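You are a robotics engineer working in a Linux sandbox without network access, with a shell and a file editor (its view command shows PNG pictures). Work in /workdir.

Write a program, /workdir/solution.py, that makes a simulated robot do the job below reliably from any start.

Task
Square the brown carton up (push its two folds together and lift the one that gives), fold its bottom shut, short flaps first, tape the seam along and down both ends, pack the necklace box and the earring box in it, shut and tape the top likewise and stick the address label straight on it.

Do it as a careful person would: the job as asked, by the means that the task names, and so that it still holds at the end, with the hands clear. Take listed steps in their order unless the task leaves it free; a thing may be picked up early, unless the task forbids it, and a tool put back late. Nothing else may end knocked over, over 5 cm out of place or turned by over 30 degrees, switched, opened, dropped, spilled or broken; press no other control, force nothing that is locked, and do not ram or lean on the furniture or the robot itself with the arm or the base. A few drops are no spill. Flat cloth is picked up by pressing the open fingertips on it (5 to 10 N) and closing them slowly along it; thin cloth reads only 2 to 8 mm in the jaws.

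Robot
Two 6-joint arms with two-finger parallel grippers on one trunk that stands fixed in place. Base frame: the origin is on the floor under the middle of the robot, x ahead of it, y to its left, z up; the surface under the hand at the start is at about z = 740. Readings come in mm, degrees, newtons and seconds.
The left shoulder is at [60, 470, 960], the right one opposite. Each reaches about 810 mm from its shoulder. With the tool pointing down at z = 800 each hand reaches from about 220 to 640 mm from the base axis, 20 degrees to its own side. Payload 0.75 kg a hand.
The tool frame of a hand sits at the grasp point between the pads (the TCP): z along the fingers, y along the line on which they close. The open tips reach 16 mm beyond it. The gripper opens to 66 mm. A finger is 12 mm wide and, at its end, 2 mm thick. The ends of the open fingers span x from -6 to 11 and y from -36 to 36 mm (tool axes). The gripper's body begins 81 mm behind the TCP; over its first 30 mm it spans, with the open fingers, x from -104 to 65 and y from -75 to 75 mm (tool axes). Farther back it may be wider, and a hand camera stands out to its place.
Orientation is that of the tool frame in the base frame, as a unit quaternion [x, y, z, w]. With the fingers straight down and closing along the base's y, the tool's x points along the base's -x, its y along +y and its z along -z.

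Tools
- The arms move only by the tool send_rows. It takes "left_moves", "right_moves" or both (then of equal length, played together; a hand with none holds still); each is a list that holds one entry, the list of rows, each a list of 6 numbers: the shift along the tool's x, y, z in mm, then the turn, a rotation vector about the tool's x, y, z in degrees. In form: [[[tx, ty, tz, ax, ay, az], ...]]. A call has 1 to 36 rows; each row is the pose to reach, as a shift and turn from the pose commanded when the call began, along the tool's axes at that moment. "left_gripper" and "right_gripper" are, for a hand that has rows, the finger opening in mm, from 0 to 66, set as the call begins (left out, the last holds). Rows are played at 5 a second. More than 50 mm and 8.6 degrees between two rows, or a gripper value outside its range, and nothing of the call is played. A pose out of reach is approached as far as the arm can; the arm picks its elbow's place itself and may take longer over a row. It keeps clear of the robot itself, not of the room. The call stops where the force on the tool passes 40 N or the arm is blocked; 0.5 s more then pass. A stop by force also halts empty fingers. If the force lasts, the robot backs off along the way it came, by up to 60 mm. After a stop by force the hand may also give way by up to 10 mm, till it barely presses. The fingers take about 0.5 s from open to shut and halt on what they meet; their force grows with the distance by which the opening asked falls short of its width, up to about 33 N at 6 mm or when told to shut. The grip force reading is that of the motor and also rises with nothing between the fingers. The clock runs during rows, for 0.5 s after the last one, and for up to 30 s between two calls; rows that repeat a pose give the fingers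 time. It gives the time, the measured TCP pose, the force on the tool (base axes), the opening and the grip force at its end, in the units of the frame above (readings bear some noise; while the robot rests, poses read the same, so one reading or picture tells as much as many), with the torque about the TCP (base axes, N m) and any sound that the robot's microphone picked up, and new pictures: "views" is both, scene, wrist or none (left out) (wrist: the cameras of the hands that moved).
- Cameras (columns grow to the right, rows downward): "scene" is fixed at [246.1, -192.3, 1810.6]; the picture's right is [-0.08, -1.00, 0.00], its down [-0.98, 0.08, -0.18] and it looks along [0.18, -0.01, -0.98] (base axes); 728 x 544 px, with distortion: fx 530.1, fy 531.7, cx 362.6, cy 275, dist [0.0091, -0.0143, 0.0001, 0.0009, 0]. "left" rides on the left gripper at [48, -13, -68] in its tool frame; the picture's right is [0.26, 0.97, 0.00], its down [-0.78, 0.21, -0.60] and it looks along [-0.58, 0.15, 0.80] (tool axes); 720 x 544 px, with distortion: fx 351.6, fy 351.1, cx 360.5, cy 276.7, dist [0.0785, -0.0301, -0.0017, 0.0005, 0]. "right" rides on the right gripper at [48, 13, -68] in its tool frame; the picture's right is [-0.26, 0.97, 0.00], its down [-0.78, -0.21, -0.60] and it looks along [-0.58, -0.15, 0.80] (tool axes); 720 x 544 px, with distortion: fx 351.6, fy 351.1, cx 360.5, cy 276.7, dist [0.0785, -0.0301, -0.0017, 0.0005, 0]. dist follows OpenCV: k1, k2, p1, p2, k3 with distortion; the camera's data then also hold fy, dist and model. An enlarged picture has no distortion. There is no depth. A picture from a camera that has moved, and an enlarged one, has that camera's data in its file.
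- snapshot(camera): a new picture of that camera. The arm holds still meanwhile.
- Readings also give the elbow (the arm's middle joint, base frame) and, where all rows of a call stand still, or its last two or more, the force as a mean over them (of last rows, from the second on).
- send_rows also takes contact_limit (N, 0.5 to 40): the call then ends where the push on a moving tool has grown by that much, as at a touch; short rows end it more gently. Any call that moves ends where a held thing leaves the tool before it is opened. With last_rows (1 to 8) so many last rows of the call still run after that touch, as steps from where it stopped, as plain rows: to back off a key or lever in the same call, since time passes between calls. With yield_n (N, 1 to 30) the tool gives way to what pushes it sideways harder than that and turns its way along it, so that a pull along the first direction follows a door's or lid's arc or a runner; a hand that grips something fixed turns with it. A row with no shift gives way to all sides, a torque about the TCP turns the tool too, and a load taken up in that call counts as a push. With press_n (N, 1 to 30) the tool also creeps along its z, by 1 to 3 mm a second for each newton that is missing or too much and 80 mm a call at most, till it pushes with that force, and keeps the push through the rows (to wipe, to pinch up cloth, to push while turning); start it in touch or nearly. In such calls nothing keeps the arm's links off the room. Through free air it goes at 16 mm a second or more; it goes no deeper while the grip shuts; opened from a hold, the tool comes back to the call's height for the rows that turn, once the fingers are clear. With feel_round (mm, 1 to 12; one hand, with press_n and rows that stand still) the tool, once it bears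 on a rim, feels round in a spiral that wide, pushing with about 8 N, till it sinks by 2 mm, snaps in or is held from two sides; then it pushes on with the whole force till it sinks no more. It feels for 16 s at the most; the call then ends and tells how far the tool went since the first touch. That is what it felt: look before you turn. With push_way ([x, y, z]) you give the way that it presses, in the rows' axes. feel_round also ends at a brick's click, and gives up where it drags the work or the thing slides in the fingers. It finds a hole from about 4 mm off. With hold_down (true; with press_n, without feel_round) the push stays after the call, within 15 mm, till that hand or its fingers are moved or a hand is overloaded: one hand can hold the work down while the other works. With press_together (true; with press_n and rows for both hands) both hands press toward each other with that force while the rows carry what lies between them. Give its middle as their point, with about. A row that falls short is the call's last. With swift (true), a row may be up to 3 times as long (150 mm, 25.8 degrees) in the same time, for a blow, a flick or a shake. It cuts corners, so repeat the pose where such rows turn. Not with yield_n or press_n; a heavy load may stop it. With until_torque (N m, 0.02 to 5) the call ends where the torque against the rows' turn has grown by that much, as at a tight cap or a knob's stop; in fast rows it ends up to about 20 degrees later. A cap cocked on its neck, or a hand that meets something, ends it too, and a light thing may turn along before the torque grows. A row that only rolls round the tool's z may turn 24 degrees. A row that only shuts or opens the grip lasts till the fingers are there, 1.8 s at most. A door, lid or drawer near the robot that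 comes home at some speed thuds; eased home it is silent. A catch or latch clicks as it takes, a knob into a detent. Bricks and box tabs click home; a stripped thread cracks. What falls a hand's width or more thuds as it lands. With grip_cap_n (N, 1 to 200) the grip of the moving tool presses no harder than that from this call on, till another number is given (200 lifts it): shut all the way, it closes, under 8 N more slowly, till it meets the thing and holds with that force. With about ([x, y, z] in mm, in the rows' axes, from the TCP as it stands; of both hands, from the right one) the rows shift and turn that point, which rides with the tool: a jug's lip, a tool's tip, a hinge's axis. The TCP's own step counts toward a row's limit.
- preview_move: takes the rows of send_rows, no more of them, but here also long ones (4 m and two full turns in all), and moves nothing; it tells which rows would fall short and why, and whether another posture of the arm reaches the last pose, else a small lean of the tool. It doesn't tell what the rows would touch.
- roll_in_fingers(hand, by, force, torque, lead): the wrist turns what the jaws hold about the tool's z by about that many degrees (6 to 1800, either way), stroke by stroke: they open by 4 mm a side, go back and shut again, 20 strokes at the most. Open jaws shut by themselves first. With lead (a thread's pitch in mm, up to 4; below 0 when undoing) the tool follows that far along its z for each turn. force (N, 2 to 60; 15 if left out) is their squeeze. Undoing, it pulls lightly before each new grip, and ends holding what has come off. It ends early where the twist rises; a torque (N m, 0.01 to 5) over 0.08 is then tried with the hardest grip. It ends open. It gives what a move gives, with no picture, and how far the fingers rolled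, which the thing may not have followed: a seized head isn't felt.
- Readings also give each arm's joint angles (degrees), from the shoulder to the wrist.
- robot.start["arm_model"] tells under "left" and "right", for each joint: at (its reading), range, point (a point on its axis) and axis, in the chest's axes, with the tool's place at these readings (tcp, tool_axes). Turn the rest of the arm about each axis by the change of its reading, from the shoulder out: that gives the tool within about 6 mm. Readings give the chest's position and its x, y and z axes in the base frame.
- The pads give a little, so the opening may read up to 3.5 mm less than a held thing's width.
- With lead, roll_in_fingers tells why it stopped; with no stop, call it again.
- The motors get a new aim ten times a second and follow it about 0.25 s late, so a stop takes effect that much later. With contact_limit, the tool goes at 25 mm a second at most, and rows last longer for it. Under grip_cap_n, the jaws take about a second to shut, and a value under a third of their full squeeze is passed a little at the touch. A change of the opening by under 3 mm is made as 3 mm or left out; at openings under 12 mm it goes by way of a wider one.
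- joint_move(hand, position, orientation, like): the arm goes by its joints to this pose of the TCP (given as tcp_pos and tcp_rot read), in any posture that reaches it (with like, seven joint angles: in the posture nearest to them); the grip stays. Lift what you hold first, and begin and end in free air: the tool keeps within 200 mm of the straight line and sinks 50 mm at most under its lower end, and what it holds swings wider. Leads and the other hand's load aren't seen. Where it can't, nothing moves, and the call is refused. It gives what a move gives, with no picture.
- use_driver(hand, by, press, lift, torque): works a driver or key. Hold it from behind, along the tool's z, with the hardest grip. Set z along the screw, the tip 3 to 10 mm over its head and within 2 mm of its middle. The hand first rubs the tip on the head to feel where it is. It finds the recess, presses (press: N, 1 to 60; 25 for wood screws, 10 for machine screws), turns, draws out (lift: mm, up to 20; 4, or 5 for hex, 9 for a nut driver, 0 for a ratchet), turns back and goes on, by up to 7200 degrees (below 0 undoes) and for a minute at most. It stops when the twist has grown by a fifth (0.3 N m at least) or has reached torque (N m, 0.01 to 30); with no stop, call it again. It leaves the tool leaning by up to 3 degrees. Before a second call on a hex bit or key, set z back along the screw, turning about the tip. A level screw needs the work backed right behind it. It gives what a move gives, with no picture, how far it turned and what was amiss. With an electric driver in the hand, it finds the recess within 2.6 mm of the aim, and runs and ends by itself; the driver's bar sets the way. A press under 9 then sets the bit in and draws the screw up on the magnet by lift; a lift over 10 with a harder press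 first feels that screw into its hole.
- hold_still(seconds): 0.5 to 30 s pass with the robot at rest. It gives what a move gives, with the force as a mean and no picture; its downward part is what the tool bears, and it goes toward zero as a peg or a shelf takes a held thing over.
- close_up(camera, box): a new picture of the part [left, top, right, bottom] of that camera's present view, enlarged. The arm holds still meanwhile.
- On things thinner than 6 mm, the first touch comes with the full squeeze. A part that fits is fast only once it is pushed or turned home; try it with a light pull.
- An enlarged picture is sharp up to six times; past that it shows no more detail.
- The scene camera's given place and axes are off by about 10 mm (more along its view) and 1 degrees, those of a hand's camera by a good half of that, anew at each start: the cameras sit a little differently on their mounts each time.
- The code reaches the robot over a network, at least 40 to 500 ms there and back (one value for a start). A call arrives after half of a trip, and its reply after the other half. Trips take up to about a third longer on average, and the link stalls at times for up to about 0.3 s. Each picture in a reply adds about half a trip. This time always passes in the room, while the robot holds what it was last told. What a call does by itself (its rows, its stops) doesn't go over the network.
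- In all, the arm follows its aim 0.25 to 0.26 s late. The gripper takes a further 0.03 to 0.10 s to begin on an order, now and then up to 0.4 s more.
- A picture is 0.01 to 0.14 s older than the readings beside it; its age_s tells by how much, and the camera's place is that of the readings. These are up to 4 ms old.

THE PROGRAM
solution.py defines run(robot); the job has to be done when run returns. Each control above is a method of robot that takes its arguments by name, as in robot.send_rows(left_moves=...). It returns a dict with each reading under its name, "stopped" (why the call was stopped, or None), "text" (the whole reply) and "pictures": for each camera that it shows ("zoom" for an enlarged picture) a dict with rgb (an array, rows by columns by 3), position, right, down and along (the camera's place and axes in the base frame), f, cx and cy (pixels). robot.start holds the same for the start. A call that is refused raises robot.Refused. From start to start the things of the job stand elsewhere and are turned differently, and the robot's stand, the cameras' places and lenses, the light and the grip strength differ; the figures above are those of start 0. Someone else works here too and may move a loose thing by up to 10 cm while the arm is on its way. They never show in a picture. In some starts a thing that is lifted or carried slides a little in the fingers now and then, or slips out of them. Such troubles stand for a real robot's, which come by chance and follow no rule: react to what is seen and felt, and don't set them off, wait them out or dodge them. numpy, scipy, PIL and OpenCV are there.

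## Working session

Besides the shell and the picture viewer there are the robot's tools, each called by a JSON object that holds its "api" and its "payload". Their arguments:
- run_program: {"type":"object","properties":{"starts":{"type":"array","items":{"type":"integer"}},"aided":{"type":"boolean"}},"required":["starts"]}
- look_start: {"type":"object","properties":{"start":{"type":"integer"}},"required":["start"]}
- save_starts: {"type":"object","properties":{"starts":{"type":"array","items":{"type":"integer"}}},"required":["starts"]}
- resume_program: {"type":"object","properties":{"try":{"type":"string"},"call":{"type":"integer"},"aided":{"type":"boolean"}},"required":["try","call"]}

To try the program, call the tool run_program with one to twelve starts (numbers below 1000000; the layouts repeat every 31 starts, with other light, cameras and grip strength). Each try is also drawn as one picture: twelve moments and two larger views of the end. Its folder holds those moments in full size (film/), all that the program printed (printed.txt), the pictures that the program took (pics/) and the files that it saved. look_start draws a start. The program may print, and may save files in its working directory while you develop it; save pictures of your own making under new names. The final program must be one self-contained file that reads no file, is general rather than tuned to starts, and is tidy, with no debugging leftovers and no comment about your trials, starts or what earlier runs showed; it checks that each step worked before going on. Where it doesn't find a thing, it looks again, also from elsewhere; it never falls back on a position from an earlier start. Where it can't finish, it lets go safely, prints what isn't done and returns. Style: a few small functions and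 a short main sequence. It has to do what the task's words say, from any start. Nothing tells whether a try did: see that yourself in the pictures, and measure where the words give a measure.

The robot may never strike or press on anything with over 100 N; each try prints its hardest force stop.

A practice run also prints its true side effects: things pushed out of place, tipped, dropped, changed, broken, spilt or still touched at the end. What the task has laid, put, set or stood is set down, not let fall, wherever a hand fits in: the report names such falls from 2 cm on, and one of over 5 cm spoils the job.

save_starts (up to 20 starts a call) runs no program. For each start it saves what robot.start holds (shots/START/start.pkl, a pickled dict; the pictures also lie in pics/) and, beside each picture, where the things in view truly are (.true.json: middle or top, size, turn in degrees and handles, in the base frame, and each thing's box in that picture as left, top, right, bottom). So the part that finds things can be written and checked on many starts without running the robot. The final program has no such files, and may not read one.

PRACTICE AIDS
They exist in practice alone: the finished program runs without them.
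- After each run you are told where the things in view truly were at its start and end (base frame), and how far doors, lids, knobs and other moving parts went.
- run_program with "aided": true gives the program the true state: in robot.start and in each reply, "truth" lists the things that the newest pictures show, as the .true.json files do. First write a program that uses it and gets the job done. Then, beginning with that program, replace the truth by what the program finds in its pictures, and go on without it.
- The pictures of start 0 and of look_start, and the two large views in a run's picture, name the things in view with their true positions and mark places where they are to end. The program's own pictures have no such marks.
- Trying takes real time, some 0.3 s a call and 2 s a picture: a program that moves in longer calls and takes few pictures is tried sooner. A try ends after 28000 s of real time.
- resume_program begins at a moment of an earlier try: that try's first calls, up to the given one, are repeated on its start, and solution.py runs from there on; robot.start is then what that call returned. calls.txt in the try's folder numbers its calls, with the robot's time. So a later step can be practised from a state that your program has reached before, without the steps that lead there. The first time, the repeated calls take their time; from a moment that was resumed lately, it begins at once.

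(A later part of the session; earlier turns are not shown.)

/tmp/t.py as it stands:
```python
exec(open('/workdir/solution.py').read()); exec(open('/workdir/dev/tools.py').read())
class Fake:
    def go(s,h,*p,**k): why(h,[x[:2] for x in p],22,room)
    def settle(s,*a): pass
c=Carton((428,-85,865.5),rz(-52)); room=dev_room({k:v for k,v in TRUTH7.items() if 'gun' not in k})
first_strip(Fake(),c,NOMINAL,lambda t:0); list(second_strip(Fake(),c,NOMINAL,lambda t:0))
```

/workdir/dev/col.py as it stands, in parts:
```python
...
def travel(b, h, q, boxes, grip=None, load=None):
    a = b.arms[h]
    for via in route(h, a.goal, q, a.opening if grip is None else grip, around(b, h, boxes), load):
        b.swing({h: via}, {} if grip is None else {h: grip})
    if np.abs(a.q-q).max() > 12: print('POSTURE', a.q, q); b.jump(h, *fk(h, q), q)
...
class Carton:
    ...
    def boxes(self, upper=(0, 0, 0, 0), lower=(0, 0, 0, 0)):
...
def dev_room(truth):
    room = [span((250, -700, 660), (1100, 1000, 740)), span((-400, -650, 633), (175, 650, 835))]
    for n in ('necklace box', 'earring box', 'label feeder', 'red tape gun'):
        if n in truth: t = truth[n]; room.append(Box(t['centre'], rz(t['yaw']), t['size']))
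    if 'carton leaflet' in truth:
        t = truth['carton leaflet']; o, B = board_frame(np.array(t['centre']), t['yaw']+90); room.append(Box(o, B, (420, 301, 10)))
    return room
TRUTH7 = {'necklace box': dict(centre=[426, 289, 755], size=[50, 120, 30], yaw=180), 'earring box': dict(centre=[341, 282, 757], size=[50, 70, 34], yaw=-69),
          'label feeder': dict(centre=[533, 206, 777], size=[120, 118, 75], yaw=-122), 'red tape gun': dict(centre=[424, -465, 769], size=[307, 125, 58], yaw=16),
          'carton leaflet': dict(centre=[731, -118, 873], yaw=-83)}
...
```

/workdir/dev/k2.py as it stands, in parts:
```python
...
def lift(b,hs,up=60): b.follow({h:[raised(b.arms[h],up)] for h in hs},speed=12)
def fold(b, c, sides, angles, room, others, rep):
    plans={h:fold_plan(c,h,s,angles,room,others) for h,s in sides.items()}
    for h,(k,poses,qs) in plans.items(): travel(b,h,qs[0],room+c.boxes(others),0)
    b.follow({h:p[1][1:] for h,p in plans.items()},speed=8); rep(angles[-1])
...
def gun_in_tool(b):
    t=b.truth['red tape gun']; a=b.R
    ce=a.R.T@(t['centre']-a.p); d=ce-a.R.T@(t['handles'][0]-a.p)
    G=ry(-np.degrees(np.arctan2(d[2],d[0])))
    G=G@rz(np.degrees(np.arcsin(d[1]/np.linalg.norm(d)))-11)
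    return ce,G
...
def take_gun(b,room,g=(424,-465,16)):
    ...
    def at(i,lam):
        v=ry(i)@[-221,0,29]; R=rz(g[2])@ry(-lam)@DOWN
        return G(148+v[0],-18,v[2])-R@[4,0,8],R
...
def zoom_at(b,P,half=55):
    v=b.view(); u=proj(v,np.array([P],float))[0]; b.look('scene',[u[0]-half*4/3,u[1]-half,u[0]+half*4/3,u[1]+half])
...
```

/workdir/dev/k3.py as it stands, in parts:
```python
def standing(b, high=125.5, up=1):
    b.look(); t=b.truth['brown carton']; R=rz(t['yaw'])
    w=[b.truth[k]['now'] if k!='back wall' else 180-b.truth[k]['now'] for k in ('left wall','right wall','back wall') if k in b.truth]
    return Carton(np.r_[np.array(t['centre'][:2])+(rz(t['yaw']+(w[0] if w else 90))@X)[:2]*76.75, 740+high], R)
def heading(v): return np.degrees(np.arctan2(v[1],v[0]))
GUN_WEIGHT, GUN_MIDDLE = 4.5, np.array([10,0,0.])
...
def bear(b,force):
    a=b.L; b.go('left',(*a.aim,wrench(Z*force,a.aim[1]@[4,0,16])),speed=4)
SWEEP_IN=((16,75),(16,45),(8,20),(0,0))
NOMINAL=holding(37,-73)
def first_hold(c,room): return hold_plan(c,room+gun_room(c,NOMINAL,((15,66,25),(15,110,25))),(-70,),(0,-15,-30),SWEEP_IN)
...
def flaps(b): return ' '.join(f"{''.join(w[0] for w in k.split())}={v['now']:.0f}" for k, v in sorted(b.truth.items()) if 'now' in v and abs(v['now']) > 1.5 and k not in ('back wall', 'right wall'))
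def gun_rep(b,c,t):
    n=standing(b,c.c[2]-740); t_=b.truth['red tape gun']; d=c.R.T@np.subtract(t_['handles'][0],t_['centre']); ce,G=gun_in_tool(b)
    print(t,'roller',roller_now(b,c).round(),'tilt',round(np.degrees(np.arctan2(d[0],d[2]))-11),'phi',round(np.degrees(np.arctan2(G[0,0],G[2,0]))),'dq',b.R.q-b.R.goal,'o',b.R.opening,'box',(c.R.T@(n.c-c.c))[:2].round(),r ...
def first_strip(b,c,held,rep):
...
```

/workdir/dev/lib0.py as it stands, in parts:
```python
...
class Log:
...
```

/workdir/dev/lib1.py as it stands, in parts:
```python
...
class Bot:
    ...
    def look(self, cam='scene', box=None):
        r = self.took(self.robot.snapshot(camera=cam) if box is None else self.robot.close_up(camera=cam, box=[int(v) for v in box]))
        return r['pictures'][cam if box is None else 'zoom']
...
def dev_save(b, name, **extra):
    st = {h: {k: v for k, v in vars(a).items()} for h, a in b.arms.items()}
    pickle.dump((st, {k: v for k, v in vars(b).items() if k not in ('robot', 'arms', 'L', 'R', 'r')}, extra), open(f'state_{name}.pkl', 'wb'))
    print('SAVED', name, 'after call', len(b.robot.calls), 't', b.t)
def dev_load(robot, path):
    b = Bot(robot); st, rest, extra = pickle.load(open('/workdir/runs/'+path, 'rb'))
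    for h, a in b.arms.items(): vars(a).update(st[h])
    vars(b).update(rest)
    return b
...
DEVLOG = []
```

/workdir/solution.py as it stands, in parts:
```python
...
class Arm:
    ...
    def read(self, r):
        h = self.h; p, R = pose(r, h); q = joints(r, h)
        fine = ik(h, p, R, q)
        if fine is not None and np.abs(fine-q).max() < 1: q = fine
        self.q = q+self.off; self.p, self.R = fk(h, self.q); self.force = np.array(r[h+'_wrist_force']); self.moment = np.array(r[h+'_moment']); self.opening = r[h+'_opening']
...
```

{"api": "resume_program", "payload": {"try": "047_start7", "call": 109, "aided": true}}

```text
start 7: the program crashed; ended at 398 s after 57 calls; force stops 0; side effects: carton back bottom is still touched; carton front bottom is still touched; tape gun is still touched; picture: runs/067_start7/film.png
truly, at the start (base frame, mm): brown carton middle [415.0, -60.0, 742.0], turned -89.0 degrees; necklace box middle [366.0, 119.0, 755.0], turned -120.0 degrees; brown carton inside top [371.0, -61.0, 818.0], turned -89.0 degrees; earring box middle [341.0, 282.0, 757.0], turned -69.0 degrees; address label middle [501.0, 226.0, 815.0], turned -122.0 degrees; label feeder middle [533.0, 206.0, 777.0], turned -122.0 degrees; brown carton left bottom flap middle [330.0, -32.0, 748.0], turned to 0.0 degrees (shut 90.0, open 0.0); brown carton front bottom flap middle [327.0, -62.0, 742.0], turned to 0.0 degrees (shut 90.0, open 0.0); brown carton left wall middle [415.0, -30.0, 748.0], turned to 2.0 degrees (shut 90.0, open 0.0); brown carton back bottom flap middle [330.0, -212.0, 751.0], turned to 0.0 degrees (shut 90.0, open 0.0); brown carton back wall middle [419.0, -210.0, 751.0], turned to 178.0 degrees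 (shut 90.0, open 0.0); brown carton left top flap middle [500.0, -28.0, 748.0], turned to 0.0 degrees (shut 90.0, open 0.0); brown carton front top flap middle [504.0, -58.0, 742.0], turned to 0.0 degrees (shut 90.0, open 0.0); brown carton back top flap middle [508.0, -208.0, 751.0], turned to 0.0 degrees (shut 90.0, open 0.0); duster middle [336.0, 502.0, 760.0], its own corners [[322.0, 521.0, 741.0], [285.0, 430.0, 746.0], [390.0, 440.0, 741.0], [392.0, 612.0, 741.0]], 18% lying open
truly, at the end (base frame, mm): brown carton middle [376.0, -150.0, 866.0], turned -45.0 degrees; necklace box middle [426.0, 289.0, 755.0], turned 180.0 degrees; brown carton inside top [430.0, -95.0, 911.0], turned -45.0 degrees; earring box middle [341.0, 282.0, 757.0], turned -69.0 degrees; address label middle [501.0, 226.0, 815.0], turned -122.0 degrees; brown carton left bottom flap middle [381.0, -47.0, 912.0], turned to 90.7 degrees (shut 90.0, open 0.0); brown carton left wall middle [355.0, -20.0, 866.0], turned to 90.0 degrees (shut 90.0, open 0.0); brown carton back bottom flap middle [457.0, -68.0, 917.0], turned to 90.3 degrees (shut 90.0, open 0.0); brown carton front bottom flap middle [403.0, -123.0, 917.0], turned to 90.4 degrees (shut 90.0, open 0.0); red tape gun middle [547.0, -426.0, 1013.0], turned 16.0 degrees; brown carton back wall middle [484.0, -41.0, 867.0], turned to 90.0 degrees (shut 90.0, open 0.0); brown carton left top flap middle [356.0, -21.0, 781.0], turned to 1.2 degrees (shut 90.0, open 0.0); brown carton right bottom flap middle [479.0, -144.0, 911.0], turned to 93.6 degrees (shut 90.0, open 0.0); brown carton front top flap middle [381.0, -146.0, 778.0], turned to 8.8 degrees (shut 90.0, open 0.0); brown carton right wall middle [506.0, -171.0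, 867.0], turned to 90.0 degrees (shut 90.0, open 0.0); brown carton right top flap middle [506.0, -171.0, 782.0], turned to 0.0 degrees (shut 90.0, open 0.0)
truly, parts that move: brown carton left bottom flap turns from 90 (shut) to 0 (open) degrees: 0 at the start, 0 to 157.3 on the way, 90.7 at the end; brown carton front bottom flap turns from 90 (shut) to 0 (open) degrees: 0 at the start, 0 to 90.5 on the way, 90.4 at the end; brown carton left wall turns from 90 (shut) to 0 (open) degrees: 2 at the start, 2 to 90.1 on the way, 90 at the end; brown carton back bottom flap turns from 90 (shut) to 0 (open) degrees: 0 at the start, -0.3 to 90.3 on the way, 90.3 at the end; brown carton back wall turns from 90 (shut) to 0 (open) degrees: 178 at the start, 89.9 to 178 on the way, 90 at the end; brown carton left top flap turns from 90 (shut) to 0 (open) degrees: 0 at the start, 0 to 1.3 on the way, 1.2 at the end; brown carton front top flap turns from 90 (shut) to 0 (open) degrees: 0 at the start, -0.3 to 8.8 on the way, 8.8 at the end; brown carton back top flap turns from 90 (shut) to 0 (open) degrees: 0 at the start, -6.1 to 2.8 on the way, -6.1 at the end
   choose right [0 0] score 27 [ 52.  18.  75.   0.  88. 141.] [47. 18. 74.  0. 89. 99.]
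   choose left [  0  55 -90] score -1 [ 59.  14.  93.  -7.  38. 101.] [58. 43. 57. -2. 61. 96.]
   choose right [ 0 55 90] score -1 [ 18.  47.  39.  34. 105. -14.] [ 31.  39.  63.  20.  81. -11.]
   choose right [20 10 -1] score 13 [35. 32. 57.  1. 81. -4.] [34. 35. 70.  1. 65. -5.]
STOP 313.9 stopped in row 2 (right hand): the held thing left the tool; the comma []
   choose right [-20  10   1] score 13 [56. 37. 48. -3. 85. 17.] [56. 39. 63. -3. 69. 18.]
SAVED crimped after call 34 t 332.0
   choose right [-20  35 -90] score 12 [ 73.  -2. 125. -73.  43.  14.] [ 63.  16. 107. -57.  35.  -5.]
   choose left [ 20  35 -90] score 13 [31. 51. 41. 55. 88. -1.] [42. 46. 54. 46. 74.  1.]
   choose left [-70   0  45 180] score 13 [  60.   20.   84.  -20.   33. -152.] [  62.   26.   90.  -32.   23. -137.]
[431.2 -94.6 865.5] -45.0 bbf=90 btf=-5 fbf=90 ftf=8 lbf=90 lw=90 rbf=94
SAVED gun after call 57 t 397.1
Traceback (most recent call last):
  File "solution.py", line 717, in run
    first_strip(b,c,held,lambda t:gun_rep(b,c,t)); zoom_at(b,c.at(0,0,50),80); dev_save(b,'strip1',held=held)
    ~~~~~~~~~~~^^^^^^^^^^^^^^^^^^^^^^^^^^^^^^^^^^
  File "solution.py", line 680, in first_strip
    b.go('right',G(130,110,0,-230),G(50,100,20,-90),G(15,85,25),speed=20,turn=3); b.settle('right'); rep('over')
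    ~~~~^^^^^^^^^^^^^^^^^^^^^^^^^^^^^^^^^^^^^^^^^^^^^^^^^^^^^^^^^^^^^^^^^^^^^^^^
  File "solution.py", line 209, in go
    return self.follow({h: list(poses)}, {} if grip is None else {h: grip}, **kw)
           ~~~~~~~~~~~^^^^^^^^^^^^^^^^^^^^^^^^^^^^^^^^^^^^^^^^^^^^^^^^^^^^^^^^^^^
  File "solution.py", line 191, in follow
    if q is None or (q < LO).any() or (q > HI).any(): raise RuntimeError(f'{h} cannot reach {p} {q}')
                                                      ^^^^^^^^^^^^^^^^^^^^^^^^^^^^^^^^^^^^^^^^^^^^^^^
RuntimeError: right cannot reach [ 357.5 -341.4 1185.3] [ 25.9   8.2  56.1  -5.4 129.6 -19.6]
```

```bash
cd /workdir; python3 - <<'E'
exec(open('/workdir/solution.py').read())
st,rest,ex=pickle.load(open('runs/067_start7/state_gun.pkl','rb')); print(ex, rest['truth']['red tape gun'], st['right']['p'], st['right']['R'], st['right']['q'], st['right']['opening'])
E
tail -14 runs/067_start7/calls.txt; ./show 067 "-1:" 1 1
```

```text
{'held': (array([-24.5,  21.6,  76.8]), array([[-0.3, -0. , -0.9],
       [-0. ,  1. ,  0. ],
       [ 0.9,  0. , -0.3]]))} {'name': 'red tape gun', 'centre': [547.0, -426.0, 1012.0], 'size': [307.0, 125.0, 58.0], 'yaw': 16.0, 'tilt': 34, 'foot_top_z': [902.0, 1123.0], 'handles': [[477.0, -464.0, 1065.0]]} [ 490.5 -464.9 1059.6] [[-0.8 -0.3  0.6]
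 [-0.2  1.   0.2]
 [-0.6 -0.  -0.8]] [ -5.   -7.1 105.6  16.4  48.5 -28.5] 21.9
153 366.2 s send_rows
154 369.2 s send_rows
155 372.1 s send_rows
156 374.2 s send_rows
157 374.5 s snapshot
158 376.1 s send_rows
159 380.9 s send_rows
160 382.7 s send_rows
161 384.2 s send_rows
162 385.4 s send_rows
163 392.0 s send_rows
164 393.9 s send_rows
165 397.1 s send_rows
166 397.3 s snapshot
1 pictures
```

View /workdir/runs/067_start7/film.png

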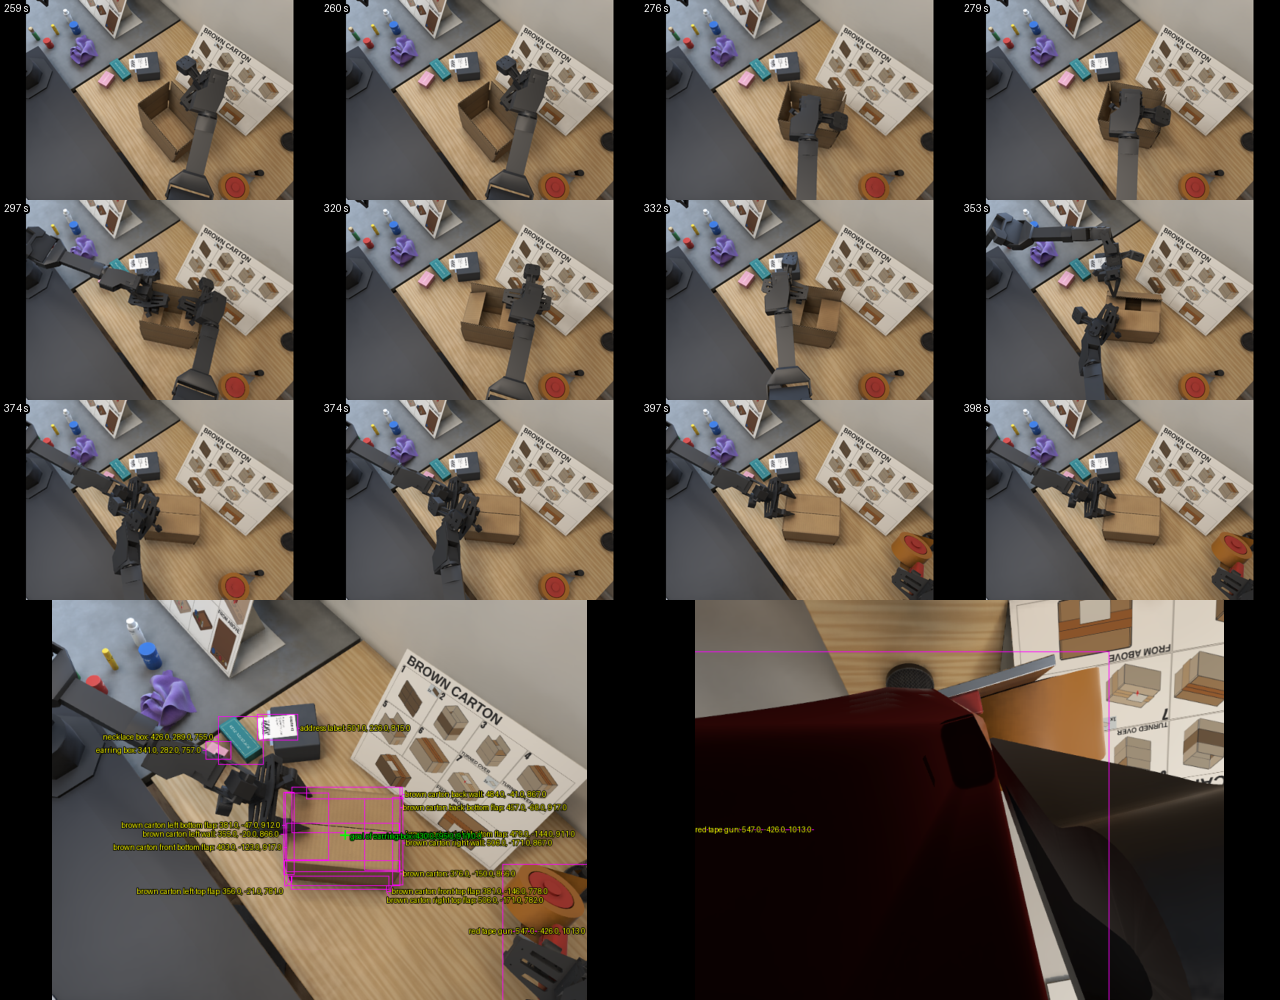

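```bash
cd /workdir
sed -i 's/v=ry(i)@\[-221,0,29\]/v=ry(i)@[-233,0,29]/' dev/k2.py; sed -i 's/NOMINAL=holding(37,-73)/NOMINAL=holding(37,-85)/' dev/k3.py
cat > dev/e36.py <<'E'
def run(robot):
    robot=Log(robot); b=dev_load(robot,'067_start7/state_crimped.pkl'); room=dev_room(TRUTH7)
    def rep(t): c=standing(b); print(t,c.c[:2].round(),round(heading(c.R[:,0])),flaps(b),'Le',(c.R.T@(b.L.p-b.L.aim[0])).round())
    c=standing(b); rep('start')
    fold(b,c,{'right':3,'left':1},[0,15,30,45,60,75,92],room,[90,0,90,0],rep); lift(b,['left'],80); rep('up')
    c=standing(b); k,p,q=first_hold(c,room)
    travel(b,'left',q[0],room+c.boxes([90,45,90,90]),66); b.go('left',*p[1:],speed=8); rep('on'); bear(b,14); rep('bear')
    lift(b,['right'],80); c=standing(b); dev_save(b,'held')
    take_gun(b,room+c.boxes([90]*4)); b.R.weight=(GUN_WEIGHT,NOMINAL[0]+NOMINAL[1]@GUN_MIDDLE)
    b.look(); held=gun_in_tool(b); print(held[0],NOMINAL[0]); b.look('right'); dev_save(b,'gun',held=held)
    first_strip(b,c,held,lambda t:gun_rep(b,c,t)); zoom_at(b,c.at(0,0,50),80); dev_save(b,'strip1',held=held)
    pickle.dump(DEVLOG,open('devlog.pkl','wb'))
E
./mk k1 k2 k3 e36; python3 /tmp/t.py | cut -c1-75 | grep -v "gap [1-9][0-9][0-9]"
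```

```text
(no output)
```

{"api": "resume_program", "payload": {"try": "067_start7", "call": 143, "aided": true}}

```text
start 7: the program crashed; ended at 416 s after 38 calls; force stops 0; side effects: carton back bottom is still touched; carton front bottom is still touched; tape gun is still touched; picture: runs/068_start7/film.png
truly, at the start (base frame, mm): brown carton middle [415.0, -60.0, 742.0], turned -89.0 degrees; necklace box middle [366.0, 119.0, 755.0], turned -120.0 degrees; brown carton inside top [371.0, -61.0, 818.0], turned -89.0 degrees; earring box middle [341.0, 282.0, 757.0], turned -69.0 degrees; address label middle [501.0, 226.0, 815.0], turned -122.0 degrees; label feeder middle [533.0, 206.0, 777.0], turned -122.0 degrees; brown carton left bottom flap middle [330.0, -32.0, 748.0], turned to 0.0 degrees (shut 90.0, open 0.0); brown carton front bottom flap middle [327.0, -62.0, 742.0], turned to 0.0 degrees (shut 90.0, open 0.0); brown carton left wall middle [415.0, -30.0, 748.0], turned to 2.0 degrees (shut 90.0, open 0.0); brown carton back bottom flap middle [330.0, -212.0, 751.0], turned to 0.0 degrees (shut 90.0, open 0.0); brown carton back wall middle [419.0, -210.0, 751.0], turned to 178.0 degrees (shut 90.0, open 0.0); brown carton left top flap middle [500.0, -28.0, 748.0], turned to 0.0 degrees (shut 90.0, open 0.0); brown carton front top flap middle [504.0, -58.0, 742.0], turned to 0.0 degrees (shut 90.0, open 0.0); brown carton back top flap middle [508.0, -208.0, 751.0], turned to 0.0 degrees (shut 90.0, open 0.0); duster middle [336.0, 502.0, 760.0], its own corners [[322.0, 521.0, 741.0], [285.0, 430.0, 746.0], [390.0, 440.0, 741.0], [392.0, 612.0, 741.0]], 18% lying open
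truly, at the end (base frame, mm): brown carton middle [377.0, -152.0, 866.0], turned -44.0 degrees; necklace box middle [426.0, 289.0, 755.0], turned 180.0 degrees; brown carton inside top [430.0, -97.0, 910.0], turned -44.0 degrees; earring box middle [341.0, 282.0, 757.0], turned -69.0 degrees; address label middle [501.0, 226.0, 815.0], turned -122.0 degrees; brown carton left bottom flap middle [381.0, -50.0, 910.0], turned to 93.1 degrees (shut 90.0, open 0.0); brown carton left wall middle [353.0, -23.0, 866.0], turned to 89.5 degrees (shut 90.0, open 0.0); brown carton back bottom flap middle [457.0, -70.0, 916.0], turned to 90.5 degrees (shut 90.0, open 0.0); brown carton front bottom flap middle [403.0, -125.0, 916.0], turned to 90.5 degrees (shut 90.0, open 0.0); brown carton back wall middle [484.0, -42.0, 866.0], turned to 90.5 degrees (shut 90.0, open 0.0); red tape gun middle [517.0, -176.0, 1076.0], turned 135.0 degrees; brown carton left top flap middle [354.0, -23.0, 781.0], turned to 1.2 degrees (shut 90.0, open 0.0); brown carton right bottom flap middle [480.0, -145.0, 910.0], turned to 93.5 degrees (shut 90.0, open 0.0); brown carton front top flap middle [381.0, -147.0, 777.0], turned to 9.9 degrees (shut 90.0, open 0.0); brown carton right wall middle [507.0, -171.0, 866.0], turned to 89.5 degrees (shut 90.0, open 0.0); brown carton right top flap middle [507.0, -171.0, 781.0], turned to 0.0 degrees (shut 90.0, open 0.0)
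truly, parts that move: brown carton left bottom flap turns from 90 (shut) to 0 (open) degrees: 0 at the start, 0 to 157.3 on the way, 93.1 at the end; brown carton front bottom flap turns from 90 (shut) to 0 (open) degrees: 0 at the start, 0 to 90.6 on the way, 90.5 at the end; brown carton left wall turns from 90 (shut) to 0 (open) degrees: 2 at the start, 2 to 89.7 on the way, 89.5 at the end; brown carton back bottom flap turns from 90 (shut) to 0 (open) degrees: 0 at the start, -0.3 to 90.5 on the way, 90.5 at the end; brown carton back wall turns from 90 (shut) to 0 (open) degrees: 178 at the start, 90.3 to 178 on the way, 90.5 at the end; brown carton left top flap turns from 90 (shut) to 0 (open) degrees: 0 at the start, 0 to 1.3 on the way, 1.2 at the end; brown carton front top flap turns from 90 (shut) to 0 (open) degrees: 0 at the start, -0.3 to 10.1 on the way, 9.9 at the end; brown carton back top flap turns from 90 (shut) to 0 (open) degrees: 0 at the start, -6.9 to 2.8 on the way, -6.8 at the end
start [423. -94.] -50 lbf=87 lw=88 rbf=94 Le [ 2. -2. -1.]
   choose right [-20  35 -90] score 12 [ 73.  -2. 125. -73.  43.  14.] [ 63.  16. 107. -57.  35.  -5.]
   choose left [ 20  35 -90] score 13 [31. 51. 41. 55. 88. -1.] [42. 46. 54. 46. 74.  1.]
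92 [440. -88.] -44 bbf=83 btf=2 fbf=87 lbf=90 lw=89 rbf=94 Le [6. 7. 9.]
up [440. -88.] -44 bbf=42 btf=2 fbf=87 lbf=90 lw=89 rbf=94 Le [ 2. -3.  4.]
   choose left [-70   0  45 180] score 13 [  60.   21.   84.  -20.   33. -152.] [  61.   27.   90.  -32.   23. -137.]
on [440. -88.] -44 bbf=57 btf=2 fbf=90 lbf=93 lw=90 rbf=94 Le [ 9. 13. 23.]
bear [440. -88.] -44 bbf=62 btf=2 fbf=91 lbf=94 lw=89 rbf=94 Le [ 7. 14. 19.]
SAVED held after call 20 t 375.9
[48.8 20.6 78.5] [55.2 18.  75.9]
SAVED gun after call 30 t 398.8
over roller [ 5. -1. 81.] tilt 27 phi 38 dq [-0.   0.3 -0.4  0.3  0.2  0.4] o 21.9 box [ 1. -1.] -44 M -0.3 Le [0. 7. 3.]
  EXTRA 410.8 send_rows {'heard': 'rip'}
down roller [ 4.  1. 65.] tilt 27 phi 37 dq [ 0.  -0.2 -0.4  0.5  0.3  1.2] o 21.9 box [ 1. -1.] -44 M 0.8 Le [0. 7. 2.]
  EXTRA 415.9 send_rows {'heard': 'rip, rip'}
end roller [85.  2. 64.] tilt 31 phi 37 dq [ 0.4 -0.  -0.1 -0.3  0.2  1.6] o 22.3 box [ 1. -1.] -44 M 0.5 Le [0. 7. 2.]
Traceback (most recent call last):
  File "solution.py", line 713, in run
    first_strip(b,c,held,lambda t:gun_rep(b,c,t)); zoom_at(b,c.at(0,0,50),80); dev_save(b,'strip1',held=held)
    ~~~~~~~~~~~^^^^^^^^^^^^^^^^^^^^^^^^^^^^^^^^^^
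  File "solution.py", line 683, in first_strip
    b.go('right',G(104,68,30),G(122,66,42),G(126,46,50),speed=6,turn=3); rep('round')
    ~~~~^^^^^^^^^^^^^^^^^^^^^^^^^^^^^^^^^^^^^^^^^^^^^^^^^^^^^^^^^^^^^^^
  File "solution.py", line 209, in go
    return self.follow({h: list(poses)}, {} if grip is None else {h: grip}, **kw)
           ~~~~~~~~~~~^^^^^^^^^^^^^^^^^^^^^^^^^^^^^^^^^^^^^^^^^^^^^^^^^^^^^^^^^^^
  File "solution.py", line 191, in follow
    if q is None or (q < LO).any() or (q > HI).any(): raise RuntimeError(f'{h} cannot reach {p} {q}')
                                                      ^^^^^^^^^^^^^^^^^^^^^^^^^^^^^^^^^^^^^^^^^^^^^^^
RuntimeError: right cannot reach [ 600.8 -271.8 1128.1] None
```

```bash
cd /workdir; ls; ls dev; wc -l dev/*.py
```

```text
__pycache__
dev
mk
mont.py
pics
runs
shots
show
solution.py
start0
summ.py
cal1.py
cal2.py
cal3.py
calib.py
col.py
e1.py
e10.py
e11.py
e12.py
e13.py
e14.py
e15.py
e16.py
e17.py
e18.py
e19.py
e2.py
e20.py
e21.py
e22.py
e23.py
e24.py
e25.py
e26.py
e27.py
e28.py
e29.py
e3.py
e30.py
e31.py
e32.py
e33.py
e34.py
e35.py
e36.py
e4.py
e5.py
e6.py
e7.py
e8.py
e9.py
id.py
id2.py
k1.py
k2.py
k3.py
lay.py
leaf.png
lib0.py
lib1.py
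t_cal.py
tools.py
vis0.py
   26 dev/cal1.py
   49 dev/cal2.py
   39 dev/cal3.py
  104 dev/calib.py
  151 dev/col.py
   29 dev/e1.py
   16 dev/e10.py
   18 dev/e11.py
   25 dev/e12.py
   44 dev/e13.py
   41 dev/e14.py
   19 dev/e15.py
   18 dev/e16.py
   11 dev/e17.py
   24 dev/e18.py
   16 dev/e19.py
   30 dev/e2.py
   18 dev/e20.py
   18 dev/e21.py
   10 dev/e22.py
   23 dev/e23.py
   22 dev/e24.py
   15 dev/e25.py
   17 dev/e26.py
   17 dev/e27.py
    7 dev/e28.py
   12 dev/e29.py
   30 dev/e3.py
   19 dev/e30.py
   11 dev/e31.py
   14 dev/e32.py
   21 dev/e33.py
   15 dev/e34.py
   16 dev/e35.py
   12 dev/e36.py
   21 dev/e4.py
    9 dev/e5.py
   14 dev/e6.py
   15 dev/e7.py
   18 dev/e8.py
   15 dev/e9.py
   23 dev/id.py
   23 dev/id2.py
   31 dev/k1.py
   96 dev/k2.py
   63 dev/k3.py
   28 dev/lay.py
   77 dev/lib0.py
  159 dev/lib1.py
   37 dev/t_cal.py
   27 dev/tools.py
   21 dev/vis0.py
 1634 total
```

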